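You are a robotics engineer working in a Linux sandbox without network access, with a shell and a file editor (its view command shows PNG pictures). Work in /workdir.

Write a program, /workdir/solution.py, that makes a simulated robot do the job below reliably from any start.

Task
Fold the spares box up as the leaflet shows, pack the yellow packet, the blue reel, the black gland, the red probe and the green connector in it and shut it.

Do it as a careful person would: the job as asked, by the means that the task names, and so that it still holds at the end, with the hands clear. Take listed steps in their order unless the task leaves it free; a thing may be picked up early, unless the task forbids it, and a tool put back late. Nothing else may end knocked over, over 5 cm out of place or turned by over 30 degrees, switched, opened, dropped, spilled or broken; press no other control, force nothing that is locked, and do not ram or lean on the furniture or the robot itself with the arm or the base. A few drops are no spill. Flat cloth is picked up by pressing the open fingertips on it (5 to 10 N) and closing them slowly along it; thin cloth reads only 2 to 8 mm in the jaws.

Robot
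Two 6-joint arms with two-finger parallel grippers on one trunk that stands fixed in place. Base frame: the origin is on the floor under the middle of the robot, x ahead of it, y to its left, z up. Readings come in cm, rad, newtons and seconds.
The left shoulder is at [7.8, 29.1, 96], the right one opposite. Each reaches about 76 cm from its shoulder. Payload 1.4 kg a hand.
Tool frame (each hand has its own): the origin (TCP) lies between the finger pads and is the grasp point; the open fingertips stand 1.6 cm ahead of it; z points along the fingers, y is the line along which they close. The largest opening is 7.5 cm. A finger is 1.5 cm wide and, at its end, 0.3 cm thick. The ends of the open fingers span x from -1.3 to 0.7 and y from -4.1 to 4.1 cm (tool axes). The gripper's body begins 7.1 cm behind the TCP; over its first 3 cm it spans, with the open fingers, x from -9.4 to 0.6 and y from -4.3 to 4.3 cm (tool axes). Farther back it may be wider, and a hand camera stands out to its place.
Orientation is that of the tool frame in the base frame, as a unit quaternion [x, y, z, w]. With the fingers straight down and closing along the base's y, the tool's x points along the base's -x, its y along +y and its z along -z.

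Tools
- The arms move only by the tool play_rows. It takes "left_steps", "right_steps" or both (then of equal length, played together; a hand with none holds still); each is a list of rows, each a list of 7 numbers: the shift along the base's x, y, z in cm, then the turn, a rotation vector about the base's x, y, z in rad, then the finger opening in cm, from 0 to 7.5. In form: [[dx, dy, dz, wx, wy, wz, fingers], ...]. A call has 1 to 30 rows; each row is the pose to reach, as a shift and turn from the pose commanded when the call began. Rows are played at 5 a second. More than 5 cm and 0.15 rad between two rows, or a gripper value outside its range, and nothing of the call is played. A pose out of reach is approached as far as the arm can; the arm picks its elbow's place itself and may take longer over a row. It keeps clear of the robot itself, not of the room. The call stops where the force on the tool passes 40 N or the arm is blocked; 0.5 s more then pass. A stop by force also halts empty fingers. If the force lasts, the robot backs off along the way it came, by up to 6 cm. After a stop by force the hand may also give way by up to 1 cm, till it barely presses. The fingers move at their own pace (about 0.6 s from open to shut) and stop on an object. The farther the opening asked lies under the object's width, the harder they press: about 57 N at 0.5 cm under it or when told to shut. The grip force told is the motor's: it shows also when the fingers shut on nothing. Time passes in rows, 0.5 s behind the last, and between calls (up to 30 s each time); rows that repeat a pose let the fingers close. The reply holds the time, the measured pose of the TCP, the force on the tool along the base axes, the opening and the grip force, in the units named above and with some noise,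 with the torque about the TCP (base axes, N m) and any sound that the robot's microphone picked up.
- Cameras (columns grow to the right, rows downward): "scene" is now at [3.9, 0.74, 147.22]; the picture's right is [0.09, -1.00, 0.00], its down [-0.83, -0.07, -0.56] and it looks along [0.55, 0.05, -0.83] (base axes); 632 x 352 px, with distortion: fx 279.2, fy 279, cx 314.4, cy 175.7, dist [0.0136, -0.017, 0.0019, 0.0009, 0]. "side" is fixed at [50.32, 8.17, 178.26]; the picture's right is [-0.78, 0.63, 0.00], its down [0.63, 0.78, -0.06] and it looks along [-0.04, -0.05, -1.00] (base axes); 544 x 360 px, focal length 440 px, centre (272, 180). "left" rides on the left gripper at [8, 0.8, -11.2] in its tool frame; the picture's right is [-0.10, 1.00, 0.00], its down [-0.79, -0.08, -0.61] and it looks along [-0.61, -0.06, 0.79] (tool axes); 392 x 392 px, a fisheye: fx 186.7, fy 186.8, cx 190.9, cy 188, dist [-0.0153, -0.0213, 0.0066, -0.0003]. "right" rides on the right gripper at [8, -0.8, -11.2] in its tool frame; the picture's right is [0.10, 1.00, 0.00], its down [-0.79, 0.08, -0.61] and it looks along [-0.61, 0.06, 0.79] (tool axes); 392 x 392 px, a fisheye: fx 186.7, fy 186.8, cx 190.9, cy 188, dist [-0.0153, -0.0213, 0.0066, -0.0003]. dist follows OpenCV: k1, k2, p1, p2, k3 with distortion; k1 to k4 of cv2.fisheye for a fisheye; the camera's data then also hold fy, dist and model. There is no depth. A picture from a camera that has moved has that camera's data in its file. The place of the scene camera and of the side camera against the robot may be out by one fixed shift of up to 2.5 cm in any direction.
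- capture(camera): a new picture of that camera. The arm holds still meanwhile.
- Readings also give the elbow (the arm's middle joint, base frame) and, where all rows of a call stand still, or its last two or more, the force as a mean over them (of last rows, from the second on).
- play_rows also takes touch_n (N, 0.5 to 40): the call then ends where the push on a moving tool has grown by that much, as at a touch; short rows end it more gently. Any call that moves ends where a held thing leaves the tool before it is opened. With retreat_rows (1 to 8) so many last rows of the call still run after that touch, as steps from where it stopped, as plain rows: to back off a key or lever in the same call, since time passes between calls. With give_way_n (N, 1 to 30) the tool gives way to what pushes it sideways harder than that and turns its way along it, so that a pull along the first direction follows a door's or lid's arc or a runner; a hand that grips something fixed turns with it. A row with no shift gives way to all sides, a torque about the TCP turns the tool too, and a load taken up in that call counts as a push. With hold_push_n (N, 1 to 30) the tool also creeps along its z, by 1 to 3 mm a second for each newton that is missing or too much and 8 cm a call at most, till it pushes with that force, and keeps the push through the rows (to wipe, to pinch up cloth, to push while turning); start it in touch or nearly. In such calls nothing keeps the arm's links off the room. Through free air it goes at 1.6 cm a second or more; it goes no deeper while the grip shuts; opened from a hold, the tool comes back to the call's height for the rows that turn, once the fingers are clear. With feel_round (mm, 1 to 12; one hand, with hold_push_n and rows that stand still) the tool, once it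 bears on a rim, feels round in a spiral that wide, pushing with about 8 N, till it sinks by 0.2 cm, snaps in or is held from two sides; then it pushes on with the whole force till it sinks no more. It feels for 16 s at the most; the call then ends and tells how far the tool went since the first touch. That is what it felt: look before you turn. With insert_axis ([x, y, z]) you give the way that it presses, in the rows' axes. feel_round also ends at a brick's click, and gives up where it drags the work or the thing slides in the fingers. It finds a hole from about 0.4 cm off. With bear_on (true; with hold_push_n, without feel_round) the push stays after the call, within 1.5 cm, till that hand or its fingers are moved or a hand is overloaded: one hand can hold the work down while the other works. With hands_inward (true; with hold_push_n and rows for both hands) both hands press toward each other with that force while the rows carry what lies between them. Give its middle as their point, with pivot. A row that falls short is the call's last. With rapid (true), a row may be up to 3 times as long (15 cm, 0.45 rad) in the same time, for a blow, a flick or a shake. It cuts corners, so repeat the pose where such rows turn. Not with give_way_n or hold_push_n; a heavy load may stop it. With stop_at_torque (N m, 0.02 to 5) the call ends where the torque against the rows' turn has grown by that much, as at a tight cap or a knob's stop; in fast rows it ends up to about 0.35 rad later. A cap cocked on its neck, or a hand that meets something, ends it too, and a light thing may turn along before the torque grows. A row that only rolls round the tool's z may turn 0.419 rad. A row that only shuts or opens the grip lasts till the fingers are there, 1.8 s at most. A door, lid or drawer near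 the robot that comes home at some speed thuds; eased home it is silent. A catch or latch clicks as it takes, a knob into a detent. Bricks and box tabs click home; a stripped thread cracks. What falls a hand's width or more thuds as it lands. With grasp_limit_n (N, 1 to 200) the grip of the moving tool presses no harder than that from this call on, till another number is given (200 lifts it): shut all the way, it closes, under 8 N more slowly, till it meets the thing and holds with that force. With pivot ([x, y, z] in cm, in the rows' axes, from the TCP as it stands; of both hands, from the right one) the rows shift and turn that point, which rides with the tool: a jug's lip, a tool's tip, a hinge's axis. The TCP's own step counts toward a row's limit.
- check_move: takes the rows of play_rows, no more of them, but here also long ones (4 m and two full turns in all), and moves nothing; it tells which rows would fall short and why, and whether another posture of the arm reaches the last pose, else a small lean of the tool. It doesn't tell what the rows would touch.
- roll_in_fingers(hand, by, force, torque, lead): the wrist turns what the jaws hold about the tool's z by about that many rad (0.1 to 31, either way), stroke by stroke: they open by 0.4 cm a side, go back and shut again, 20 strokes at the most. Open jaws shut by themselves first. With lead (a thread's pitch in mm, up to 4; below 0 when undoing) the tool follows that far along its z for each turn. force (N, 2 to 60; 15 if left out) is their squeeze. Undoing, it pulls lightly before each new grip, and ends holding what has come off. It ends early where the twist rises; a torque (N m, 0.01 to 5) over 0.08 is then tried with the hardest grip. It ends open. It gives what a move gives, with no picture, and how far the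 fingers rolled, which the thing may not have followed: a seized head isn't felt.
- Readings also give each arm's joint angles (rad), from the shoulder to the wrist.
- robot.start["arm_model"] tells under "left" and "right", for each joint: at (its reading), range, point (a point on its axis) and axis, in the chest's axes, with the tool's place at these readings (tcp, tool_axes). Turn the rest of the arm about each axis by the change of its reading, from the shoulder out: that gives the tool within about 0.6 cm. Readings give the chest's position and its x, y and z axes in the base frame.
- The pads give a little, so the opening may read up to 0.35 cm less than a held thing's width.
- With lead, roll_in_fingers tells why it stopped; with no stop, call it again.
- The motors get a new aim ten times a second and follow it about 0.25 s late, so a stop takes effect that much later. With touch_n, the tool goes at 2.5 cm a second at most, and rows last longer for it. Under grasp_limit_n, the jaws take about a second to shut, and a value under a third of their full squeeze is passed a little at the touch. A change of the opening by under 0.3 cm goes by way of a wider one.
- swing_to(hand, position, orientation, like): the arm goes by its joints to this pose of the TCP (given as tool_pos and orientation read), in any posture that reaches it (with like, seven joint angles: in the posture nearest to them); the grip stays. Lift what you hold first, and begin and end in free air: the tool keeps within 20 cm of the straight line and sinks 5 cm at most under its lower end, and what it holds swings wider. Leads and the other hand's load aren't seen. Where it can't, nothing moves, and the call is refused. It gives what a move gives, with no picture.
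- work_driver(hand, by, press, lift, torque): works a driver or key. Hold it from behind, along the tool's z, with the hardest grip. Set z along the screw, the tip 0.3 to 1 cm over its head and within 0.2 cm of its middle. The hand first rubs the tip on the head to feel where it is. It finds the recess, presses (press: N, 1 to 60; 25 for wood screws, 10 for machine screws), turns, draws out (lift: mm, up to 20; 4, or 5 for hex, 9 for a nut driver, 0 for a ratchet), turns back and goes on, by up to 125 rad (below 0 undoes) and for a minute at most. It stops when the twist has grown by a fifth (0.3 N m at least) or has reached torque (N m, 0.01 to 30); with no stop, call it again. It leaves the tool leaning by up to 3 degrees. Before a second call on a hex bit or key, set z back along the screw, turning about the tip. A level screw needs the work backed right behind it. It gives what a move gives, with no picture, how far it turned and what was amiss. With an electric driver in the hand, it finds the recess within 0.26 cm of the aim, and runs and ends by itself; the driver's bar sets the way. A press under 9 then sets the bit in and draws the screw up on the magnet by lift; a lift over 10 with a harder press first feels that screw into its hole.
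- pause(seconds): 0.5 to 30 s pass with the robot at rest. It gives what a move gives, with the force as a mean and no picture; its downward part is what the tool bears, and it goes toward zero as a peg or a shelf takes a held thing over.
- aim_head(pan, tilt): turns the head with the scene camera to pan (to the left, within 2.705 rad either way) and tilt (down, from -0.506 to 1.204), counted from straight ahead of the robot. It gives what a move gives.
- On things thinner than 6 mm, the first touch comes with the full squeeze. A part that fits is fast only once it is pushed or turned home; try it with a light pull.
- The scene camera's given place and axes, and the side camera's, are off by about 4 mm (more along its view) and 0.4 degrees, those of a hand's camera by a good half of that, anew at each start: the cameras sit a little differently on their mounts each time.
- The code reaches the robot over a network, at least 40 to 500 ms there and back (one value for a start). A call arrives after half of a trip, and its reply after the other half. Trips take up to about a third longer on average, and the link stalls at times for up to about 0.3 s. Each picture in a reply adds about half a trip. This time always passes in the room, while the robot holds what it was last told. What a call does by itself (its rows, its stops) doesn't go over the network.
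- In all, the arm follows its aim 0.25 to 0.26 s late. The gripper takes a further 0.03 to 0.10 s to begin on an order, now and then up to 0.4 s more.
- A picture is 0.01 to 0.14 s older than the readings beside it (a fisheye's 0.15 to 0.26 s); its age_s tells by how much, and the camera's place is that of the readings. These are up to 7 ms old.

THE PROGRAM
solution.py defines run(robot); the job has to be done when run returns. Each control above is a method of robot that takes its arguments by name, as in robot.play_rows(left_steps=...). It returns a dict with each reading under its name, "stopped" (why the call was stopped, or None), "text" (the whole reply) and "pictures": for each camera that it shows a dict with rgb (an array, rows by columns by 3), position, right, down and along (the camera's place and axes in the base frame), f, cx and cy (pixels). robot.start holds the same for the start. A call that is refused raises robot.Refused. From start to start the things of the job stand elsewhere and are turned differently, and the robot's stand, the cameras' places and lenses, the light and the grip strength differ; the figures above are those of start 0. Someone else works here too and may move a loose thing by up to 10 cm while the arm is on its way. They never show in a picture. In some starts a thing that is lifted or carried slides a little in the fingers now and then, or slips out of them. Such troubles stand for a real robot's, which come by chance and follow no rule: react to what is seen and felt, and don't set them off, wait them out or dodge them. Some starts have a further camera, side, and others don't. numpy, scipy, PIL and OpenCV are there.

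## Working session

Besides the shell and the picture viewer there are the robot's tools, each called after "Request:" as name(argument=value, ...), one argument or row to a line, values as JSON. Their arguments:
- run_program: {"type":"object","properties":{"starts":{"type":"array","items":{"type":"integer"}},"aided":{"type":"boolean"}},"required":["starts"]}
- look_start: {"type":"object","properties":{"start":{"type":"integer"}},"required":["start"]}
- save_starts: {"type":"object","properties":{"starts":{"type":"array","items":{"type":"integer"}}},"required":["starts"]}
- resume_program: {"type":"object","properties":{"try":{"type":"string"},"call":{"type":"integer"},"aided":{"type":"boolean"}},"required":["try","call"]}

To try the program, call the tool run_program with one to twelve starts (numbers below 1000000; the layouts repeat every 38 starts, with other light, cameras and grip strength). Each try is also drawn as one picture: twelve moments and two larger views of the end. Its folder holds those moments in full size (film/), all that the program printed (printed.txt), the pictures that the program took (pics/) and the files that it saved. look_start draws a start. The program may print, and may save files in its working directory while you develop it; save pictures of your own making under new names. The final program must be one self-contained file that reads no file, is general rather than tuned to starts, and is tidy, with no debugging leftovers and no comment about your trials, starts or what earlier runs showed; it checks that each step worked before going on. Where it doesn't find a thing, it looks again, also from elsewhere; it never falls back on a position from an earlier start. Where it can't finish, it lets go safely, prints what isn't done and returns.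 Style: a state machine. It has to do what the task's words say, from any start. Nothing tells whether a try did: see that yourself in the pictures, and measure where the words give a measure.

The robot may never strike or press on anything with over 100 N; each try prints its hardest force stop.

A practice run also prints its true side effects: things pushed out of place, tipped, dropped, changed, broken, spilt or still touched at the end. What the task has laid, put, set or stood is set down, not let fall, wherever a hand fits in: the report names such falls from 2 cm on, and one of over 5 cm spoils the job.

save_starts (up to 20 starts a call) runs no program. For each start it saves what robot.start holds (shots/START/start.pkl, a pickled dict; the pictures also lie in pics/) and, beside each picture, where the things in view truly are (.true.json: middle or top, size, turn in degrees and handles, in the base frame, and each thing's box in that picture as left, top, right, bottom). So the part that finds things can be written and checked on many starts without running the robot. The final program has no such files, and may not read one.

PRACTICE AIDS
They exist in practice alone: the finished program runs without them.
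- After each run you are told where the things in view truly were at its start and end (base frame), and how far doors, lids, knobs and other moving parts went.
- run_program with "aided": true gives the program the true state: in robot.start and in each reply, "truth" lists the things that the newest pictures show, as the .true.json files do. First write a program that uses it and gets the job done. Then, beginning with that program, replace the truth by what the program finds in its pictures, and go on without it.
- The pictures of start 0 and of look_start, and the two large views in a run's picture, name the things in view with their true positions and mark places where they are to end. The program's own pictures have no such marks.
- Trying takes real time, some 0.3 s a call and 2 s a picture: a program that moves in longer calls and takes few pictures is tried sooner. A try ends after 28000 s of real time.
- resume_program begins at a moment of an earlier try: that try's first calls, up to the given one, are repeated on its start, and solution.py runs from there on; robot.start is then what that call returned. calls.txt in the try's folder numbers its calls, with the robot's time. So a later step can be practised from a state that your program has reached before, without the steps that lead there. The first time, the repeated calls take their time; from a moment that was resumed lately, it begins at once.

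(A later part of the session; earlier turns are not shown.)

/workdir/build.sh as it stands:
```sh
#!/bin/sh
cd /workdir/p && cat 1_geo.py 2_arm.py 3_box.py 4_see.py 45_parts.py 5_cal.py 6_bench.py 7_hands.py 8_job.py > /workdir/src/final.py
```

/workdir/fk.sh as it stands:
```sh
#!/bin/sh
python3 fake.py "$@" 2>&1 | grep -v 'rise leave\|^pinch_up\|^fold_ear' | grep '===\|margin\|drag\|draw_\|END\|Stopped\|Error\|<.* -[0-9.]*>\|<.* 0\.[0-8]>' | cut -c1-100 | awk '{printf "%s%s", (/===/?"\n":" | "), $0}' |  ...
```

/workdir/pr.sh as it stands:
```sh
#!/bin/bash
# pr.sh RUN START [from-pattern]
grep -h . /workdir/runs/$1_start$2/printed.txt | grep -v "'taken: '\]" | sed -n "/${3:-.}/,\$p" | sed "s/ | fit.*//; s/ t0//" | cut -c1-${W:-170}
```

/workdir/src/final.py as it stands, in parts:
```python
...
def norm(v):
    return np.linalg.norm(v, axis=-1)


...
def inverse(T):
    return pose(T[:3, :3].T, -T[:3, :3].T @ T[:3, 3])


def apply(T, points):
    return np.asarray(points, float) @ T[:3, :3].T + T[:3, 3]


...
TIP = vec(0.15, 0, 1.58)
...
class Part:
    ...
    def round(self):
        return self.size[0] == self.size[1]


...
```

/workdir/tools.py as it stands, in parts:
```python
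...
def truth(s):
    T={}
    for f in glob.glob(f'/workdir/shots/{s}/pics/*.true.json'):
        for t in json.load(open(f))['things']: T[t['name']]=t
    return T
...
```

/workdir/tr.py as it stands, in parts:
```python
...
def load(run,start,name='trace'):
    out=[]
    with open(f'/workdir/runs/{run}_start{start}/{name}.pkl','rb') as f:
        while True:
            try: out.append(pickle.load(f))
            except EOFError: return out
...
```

```bash
cd /workdir && cat > q37.py <<'E'
from tr import *
for s in (195,218,65,74):
    T=load('078',s)
    for i,r in enumerate(T):
        if r['stop'] and 'left the tool' not in r['stop']:
            print(s,r['n'],r['stop'][11:20])
            for q in T[i-4:i+1]:
                a=q['arms']['left']; B=inverse(q['box'])
                print('    ',q['k'],'gap %.2f f%.0f'%(a['gap'],a['ff']),np.round(a['force']),'tips',*(apply(B@a['pose'],TIP+k*Y*a['gap']/2).round(1) for k in (1,-1)))
E
python3 q37.py; for s in 195 218 65 74; do W=110 ./pr.sh 078 $s | grep -v '^ *<' | grep -B2 -A4 'STOP.*\(limit\|blocked\)' | grep -v STOP | sed 's/ @.*//' | tr '\n' '|' | tr -s ' '; echo; done
```

```text
195 302 row 5 (le
     {'hold': 1} gap 6.66 f0 [ 0. -0.  0.] tips [8.5 0.7 1.2] [15.1  0.6  0.7]
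     {'step': 0.5, 'hold': 1} gap 6.65 f0 [-1.  2.  2.] tips [8.5 0.6 0.1] [15.1  0.6 -0.4]
     {'step': 0.6} gap 6.68 f0 [-2.  2. 20.] tips [8.5 0.7 0.1] [15.2  0.7 -0.4]
     {'hold': 3, 'grasp_limit_n': 7} gap 5.43 f18 [-2. -1. 21.] tips [9.  0.7 0.1] [14.4  0.7 -0.3]
     {} gap 4.76 f0 [ 0.  0. -0.] tips [9.4 0.5 0.5] [14.2  0.5  0.2]
195 352 row 3 (le
     {'hold': 1} gap 6.67 f0 [0. 1. 0.] tips [8.5 0.5 1.3] [15.1  0.6  0.9]
     {'step': 0.5, 'hold': 1} gap 6.63 f0 [-1.  1.  3.] tips [8.5 0.6 0.1] [15.1  0.6 -0.3]
     {'step': 0.6} gap 6.65 f1 [ 0. -1. 22.] tips [8.5 0.7 0.1] [15.2  0.7 -0.3]
     {'hold': 3, 'grasp_limit_n': 7} gap 5.41 f17 [-0. -0. 21.] tips [8.9 0.7 0.1] [14.3  0.6 -0.2]
     {} gap 4.79 f0 [-0.  0.  1.] tips [9.2 0.4 0.5] [14.   0.4  0.3]
218 326 row 4 (le
     {'hold': 1} gap 7.16 f0 [ 0. -0.  1.] tips [8.  0.6 1.3] [15.2  0.6  1.1]
     {'hold': 1} gap 7.16 f0 [-1.  0.  0.] tips [7.9 0.5 1.2] [15.   0.5  1.1]
     {'step': 0.5, 'hold': 1} gap 7.16 f0 [-1.  0.  3.] tips [7.9 0.7 0.1] [15.   0.7 -0. ]
     {'step': 0.6} gap 7.18 f0 [-0. -0. 21.] tips [8.  0.7 0.2] [15.2  0.7  0. ]
     {'hold': 3, 'grasp_limit_n': 7} gap 5.57 f0 [ 1. -1. -1.] tips [8.1 0.4 0.5] [13.7  0.4  0.4]
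65 55 row 2 (le
     {'hold': 1} gap 7.49 f0 [ 0. -0.  0.] tips [  1.9 -18.4   0.8] [  1.9 -11.    1.2]
     {'hold': 1} gap 7.49 f0 [ 0. -0.  1.] tips [  2.  -18.5   0.7] [  2.  -11.    1.2]
     {'step': 0.5, 'hold': 1} gap 7.49 f0 [-1.  1.  7.] tips [  2.1 -18.6  -0.2] [  2.1 -11.1   0.3]
     {'step': 0.6} gap 7.46 f0 [ 1. -3. 23.] tips [  2.1 -18.8  -0. ] [  2.1 -11.3   0.2]
     {'hold': 3, 'grasp_limit_n': 7} gap 7.16 f0 [ 1. -0. -1.] tips [  2.6 -18.2   0.2] [  2.6 -11.1   0.5]
74 92 row 28 (l
     {'step': 4} gap 3.52 f0 [ 1. -0.  1.] tips [-26.8  27.8  20.2] [-29.6  25.6  20.1]
     {'step': 4} gap 0.99 f0 [-6.  3.  0.] tips [ 0.  22.5  6.7] [ 0.1 21.5  6.7]
     {} gap 0.00 f35 [0. 0. 1.] tips [ 0.1 22.2  1.7] [ 0.1 22.2  1.7]
     {'grasp_limit_n': 200} gap 0.00 f34 [2. 0. 7.] tips [ 0.1 22.   0.3] [ 0.1 22.   0.3]
     {'hold': 1} gap 0.00 f34 [1. 0. 0.] tips [-10.4  26.    0.9] [-10.4  26.    0.9]
 look 580s RS=4/0?|pinch_up left right side 3.7 2|recover| look 613s RS=3/0|pinch_up left right side 2.7 3| look 642s RS=3/0?|--| look 671s RS=11/8?|pinch_up left right side 11.1 5|recover| look 703s RS=12/10|pinch_up left right side 11.8 6| look 732s RS=31/31?|
 look 603s RS=22/20?|pinch_up left right side 21.9 2|recover| look 630s RS=22/21|pinch_up left right side 22.4 3| look 652s RS=41/40?|
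 look 80s WT=3/1|pinch_up left wall top 3.1 1|recover| look 110s WT=3/1|pinch_up left wall top 2.9 2| look 136s WT=3/1|
 look 149s |drag |recover| look 187s |drag | look 213s |
```

```bash
cd /workdir && grep -H "locate" runs/06[3-8]_*/printed.txt | awk '{for(i=1;i<=NF;i++) if($i=="moved" && $(i+1)>2.5) print}' | cut -c6-120 | head -20; sed -n '/def calibrate/,$p' p/6_bench.py
```

```text
063_start5/printed.txt:  locate 0.52 moved 13.2 box(-9.3 5.4 92)  ERR bla -13.1 2.0 -87
063_start5/printed.txt:  locate 0.44 moved 13.3 box(3.7 2.7 180) 
063_start5/printed.txt:  locate 0.51 moved 10.9 box(7.1 -7.7 -148)  ERR bla 3.6 -10.7 33
063_start7/printed.txt:  locate 0.39 moved 10.3 box(8.8 -5.7 -112)  ERR bla 5.1 -9.1 68
063_start7/printed.txt:  locate 0.65 moved 10.5 box(3.8 3.5 180) 
063_start9/printed.txt:  locate 0.43 moved 10.8 box(6.6 -7.2 136)  ERR bla 3.2 -9.9 -42
063_start9/printed.txt:  locate 0.49 moved 10.8 box(3.8 3.3 180) 
063_start9/printed.txt:  locate 0.44 moved 10.8 box(6.6 -7.2 140)  ERR bla 3.2 -9.9 -38
063_start9/printed.txt:  locate 0.46 moved 3.9 box(8.7 -3.2 84)  ERR bla 4.7 1.9 85
    def calibrate(self, overview):
        """Tells whether the arms and cameras could be calibrated on the flat blank."""
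        rig, calibration = self.rig, Calibration(self.rig, self.box)
        middle = apply(self.box.pose, (0, 6, 0))
        shift = np.clip(middle - (44, -2, TABLE), (-2, -12, 0), (4, 4, 0))
        calibration.add_view(overview)
        for arm in rig.arms:
            for number, (x, y, z, azimuth) in enumerate(self.STATIONS):
                ways = (looking(vec(x, y * arm.side, z) + share * shift, middle, azimuth * arm.side) for share in (1, 0))
                if way := next((way for way in ways if arm.margin([way]) > 0.7), None):
                    arm.travel(way)
                    arm.go(way, hold=1)
                    if calibration.add_view(rig.view(arm)) and number < 3:
                        calibration.solve()
            calibration.add_view(self.overview())
        if not calibration.finish():
            return False
        for arm in rig.arms:
            def plan(y, tilt):
                point = apply(calibration.box.pose, (0, y, CARD))
                return [Way.to(point, facing(bearing(point - arm.chain.shoulder), tilt), 0, -14 * Z)]

            way, = arm.plan(plan, product(vec(-4, -14, 8, 20) * arm.side * self.sense, (10, 25, 40)), 2)
            way = arm.eased(way)
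            arm.press(way)
            calibration.add_touch(arm, way.push)
            arm.rise()
            self.overview()
        calibration.solve(2)
        self.box = calibration.box
        return True

    def watch(self, height=92, aside=26):
        """Pictures of the box from the head and from both its ends."""
        middle = apply(self.box.pose, (0, 4, 0))
        x, y = np.clip(middle[0] - 6, 30, 38), np.clip(middle[1], -10, 10)
        self.rig.travel({arm: arm.plan(lambda back: [Way.to(vec(x - back, y + aside * arm.side, height),
                                                            facing(-80 * arm.side, 35))], product((0, 3, 6, 9)))[0]
                         for arm in self.rig.arms})
        return [self.rig.view(arm) for arm in (None, *self.rig.arms)]

    def look(self):
        """Measures anew where the box stands and how far the hinges that were worked on are folded."""
        for stand, doubted in (((), {}), ((98, 30), self.box.angles)):
            box, share = measure(self.watch(*stand), self.box, doubted | self.hoped)
            if share > 0.45:
                self.box, self.hoped = box, {}
                return
        raise Stuck('the box no longer stands as it should')

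    @contextmanager
    def working(self, hoped):
        """Wraps a piece of work on the box, which is measured afterwards."""
        self.hoped = hoped
        yield
        self.look()

    def spot(self, view, part, around, within):
        """What looks most like the part near a point: how much so, and its pose. What lies a long way off or where
        another part is counts less, and what would lie in or behind a wall of the box is a shadow."""
        x, y, _ = np.moveaxis(FINE_PLAN, 2, 0)
        allowed = (norm(FINE_PLAN - around) < within) & (x > self.front_edge - 4) & (y < self.left_edge + 2)
        others = [place[:3, 3] for other, place in self.places.items() if other is not part]
        best, eye, surface = (0, np.eye(4)), view.pose[:3, 3], self.box.surface()
        walls = surface[np.abs(surface[:, 2] - TABLE - 1.7) < 0.9, :2]
        for overlap, place in sightings(view, part, allowed):
            point = place[:3, 3]
            worth = overlap - 0.16 * norm(point - around) / within - 0.25 * any(norm(point - other) < 2.8 for other in others)
            hidden = self.box.hides(point + [1.3 * Z], eye)[0] or any(arm.hides(eye, point + Z) for arm in self.rig.arms)
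            if worth > best[0] and not hidden and norm(walls - point[:2]).min(initial=99) > 0.4 * part.size[1]:
                best = worth, pose(None, CARD * Z * (norm(surface - point).min() < 1)) @ place
        return best

    def search_views(self):
        yield self.overview()
        for (eye, target, azimuth), arm in product(self.LOOKOUTS, self.rig.arms):
            way = looking(vec(*eye) * (1, arm.side, 1), vec(*target, TABLE) * (1, arm.side, 1), azimuth * arm.side)
            if arm.margin([way]) > 1:
                arm.travel(way)
                arm.go(way, hold=1)
                yield self.rig.view(arm)
                self.park()

    def find_parts(self, parts):
        """Looks for these parts from the head and, as long as one is in doubt, from elsewhere."""
        before, best = dict(self.places), dict.fromkeys(parts, 0)
        for view in self.search_views():
            # The dark sides of other parts can pass for the black one, so that comes last.
            for part in sorted(parts, key=lambda part: 'black' in part.name):
                last = before.get(part, self.box.pose)
                worth, place = self.spot(view, part, last[:3, 3], 70)
                if part in before and norm(place[:3, 3] - last[:3, 3]) < 1.5 and worth < 0.7:
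                    worth, place = worth + 0.2, last
                if worth > max(best[part], 0.35):
                    best[part], self.places[part] = worth, place
            if min(best.values(), default=1) > 0.62:
                break
        self.park()
        for part in parts:
            if not best[part]:
                raise Stuck(f'the {part.name} is not to be seen')

    def locate(self, part, arm):
        """Looks with a hand's camera for a part near where it should lie, and tells whether it is there."""
        expected = self.places[part]
        worth, place = self.spot(self.rig.view(arm), part, expected[:3, 3], 13)
        if worth > 0.35:
            twist = bearing(expected[:, 0]) - bearing(place[:, 0])
            self.places[part] = place @ pose(turn(Z, twist if part.round else 180 * round(twist / 180)))
        return worth > 0.35
```

```bash
cd /workdir && cat > q38.py <<'E'
import glob,pickle,sys,numpy as np
sys.path.insert(0,'src')
import tools
N=['spares box','yellow packet','blue reel','black gland','red probe','green connector']
n=0
for f in sorted(glob.glob('runs/0[67]*_start*/log.pkl')):
    s=int(f.split('start')[1].split('/')[0].split('_')[0])
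    try: T0=tools.truth(s%38)
    except Exception: continue
    with open(f,'rb') as h:
        try: r=pickle.load(h)
        except Exception: continue
    n+=1
    out=[(k,np.round(np.subtract(r['T'][k]['centre'],T0[k]['centre']),1).tolist()) for k in T0 if k in r['T'] and 'centre' in T0[k] and 'centre' in r['T'][k] and not k.startswith('spares box ') and np.linalg.norm(np.subtract(r['T'][k]['centre'],T0[k]['centre']))>1]
    if out: print(f[5:18],r['kind'],r['n'],out)
print(n)
E
python3 q38.py | tail -20
```

```text
108
```

```bash
cd /workdir && cat > q39.py <<'E'
import glob,pickle,sys,numpy as np
N=['yellow packet','blue reel','black gland','red probe','green connector']
for f in sorted(glob.glob('runs/06[3-8]_start*/log.pkl')+glob.glob('runs/07[38]_start*/log.pkl')):
    last={}; spotted=set(); out=[]
    with open(f,'rb') as h:
        while True:
            try: r=pickle.load(h)
            except Exception: break
            if r['kind']=='look' and 'true' in r:
                d=np.linalg.norm(r['before'][0][:2,3]-r['true'][0][:2,3])
                if d>3.5: out.append('box %d %.0f%s'%(r['n'],d,'' if r['hoped'] else 'd'))
            for k in N:
                if k in r['T'] and k in r['fresh']:
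                    c=np.array(r['T'][k]['centre'])
                    if k in last and np.linalg.norm(c-last[k])>2.5 and k not in spotted: out.append('%s %d %.0f'%(k[:3],r['n'],np.linalg.norm(c-last[k])))
                    last[k]=c
            if r['kind']=='spot' and r['views'][0]['arm']: spotted.add(r['part'])
    if out: print(f[5:18],out[:6])
E
timeout 500 python3 q39.py | tail -30
```

```text
063_start12/l ['blu 46 8']
063_start36/l ['box 203 6d']
063_start7/lo ['box 134 5d', 'box 399 4']
063_start9/lo ['box 675 21d', 'box 679 25']
064_start12/l ['blu 42 8']
064_start36/l ['box 108 6d']
065_start12/l ['blu 33 8']
065_start16/l ['box 103 4d']
065_start36/l ['box 108 6d']
065_start6/lo ['box 262 12', 'box 266 12']
065_start74/l ['box 196 4d']
066_start29/l ['box 184 4d']
066_start44/l ['box 175 4d']
066_start50/l ['blu 134 8']
066_start74/l ['box 102 6d']
067_start50/l ['blu 37 8']
067_start67/l ['box 175 4d']
073_start50/l ['blu 43 9']
073_start74/l ['box 107 5d']
078_start67/l ['box 84 5d']
078_start74/l ['box 104 5d']
```

```bash
cd /workdir && ./build.sh && cp src/final.py solution.py && rm -rf bak/p_o && cp -r p bak/p_o && diff solution.py runs/077_start210/solution.py; python3 -c "import solution"; python3 -m pyflakes solution.py 2>&1 | head; ./fk.sh 30 36 | cut -c1-600
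```

```text
1498c1498,1499
<         if sum(self.box.angles[name] for name in ('front wall', 'wall top', 'inner wall')) > 102:
---
>         again = self.box.angles['front wall'] > 20
>         if again:
1510,1514d1510
<         for z in (6, 5.5):
<             if self.fingertips(arm, 1)[2] > 4.6:
<                 # The outer fingertip may be on top of the wall: the fingers open and take it again, lower down.
<                 arm.follow(way(-4, z + 0.5, 35, 6.1, (0, 2.3, -3.5)), way(-3.7, z, 35, 5.9, (0, 2.5, -5.5)),
<                            way(-3.5, z, 35, 4.85, (0, 3.2, -5.5)), step=1.2, ramp=True)
1516c1512
<             raise Stopped('the outer finger stays on top of the wall')
---
>             raise Stopped('the outer finger has landed on top of the wall')
python3.13: No module named pyflakes

=== start 30 | drag | drag | margin right -0.2 start_crease pinch_up follow | margin right 0.2 start_crease pinch_up follow | margin right 0.2 start_crease pinch_up follow | Stopped because shutting the lid failed. Not done: shutting the box. | END SHUT 1532 s cpu 9
=== start 36 | drag | drag | drag | drag | margin left -0.0 start_crease pinch_up follow | margin left -1.9 put <genexpr> carry travel travel | Stopped because shutting the lid failed. Not done: shutting the box. | END SHUT 1536 s cpu 8
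```

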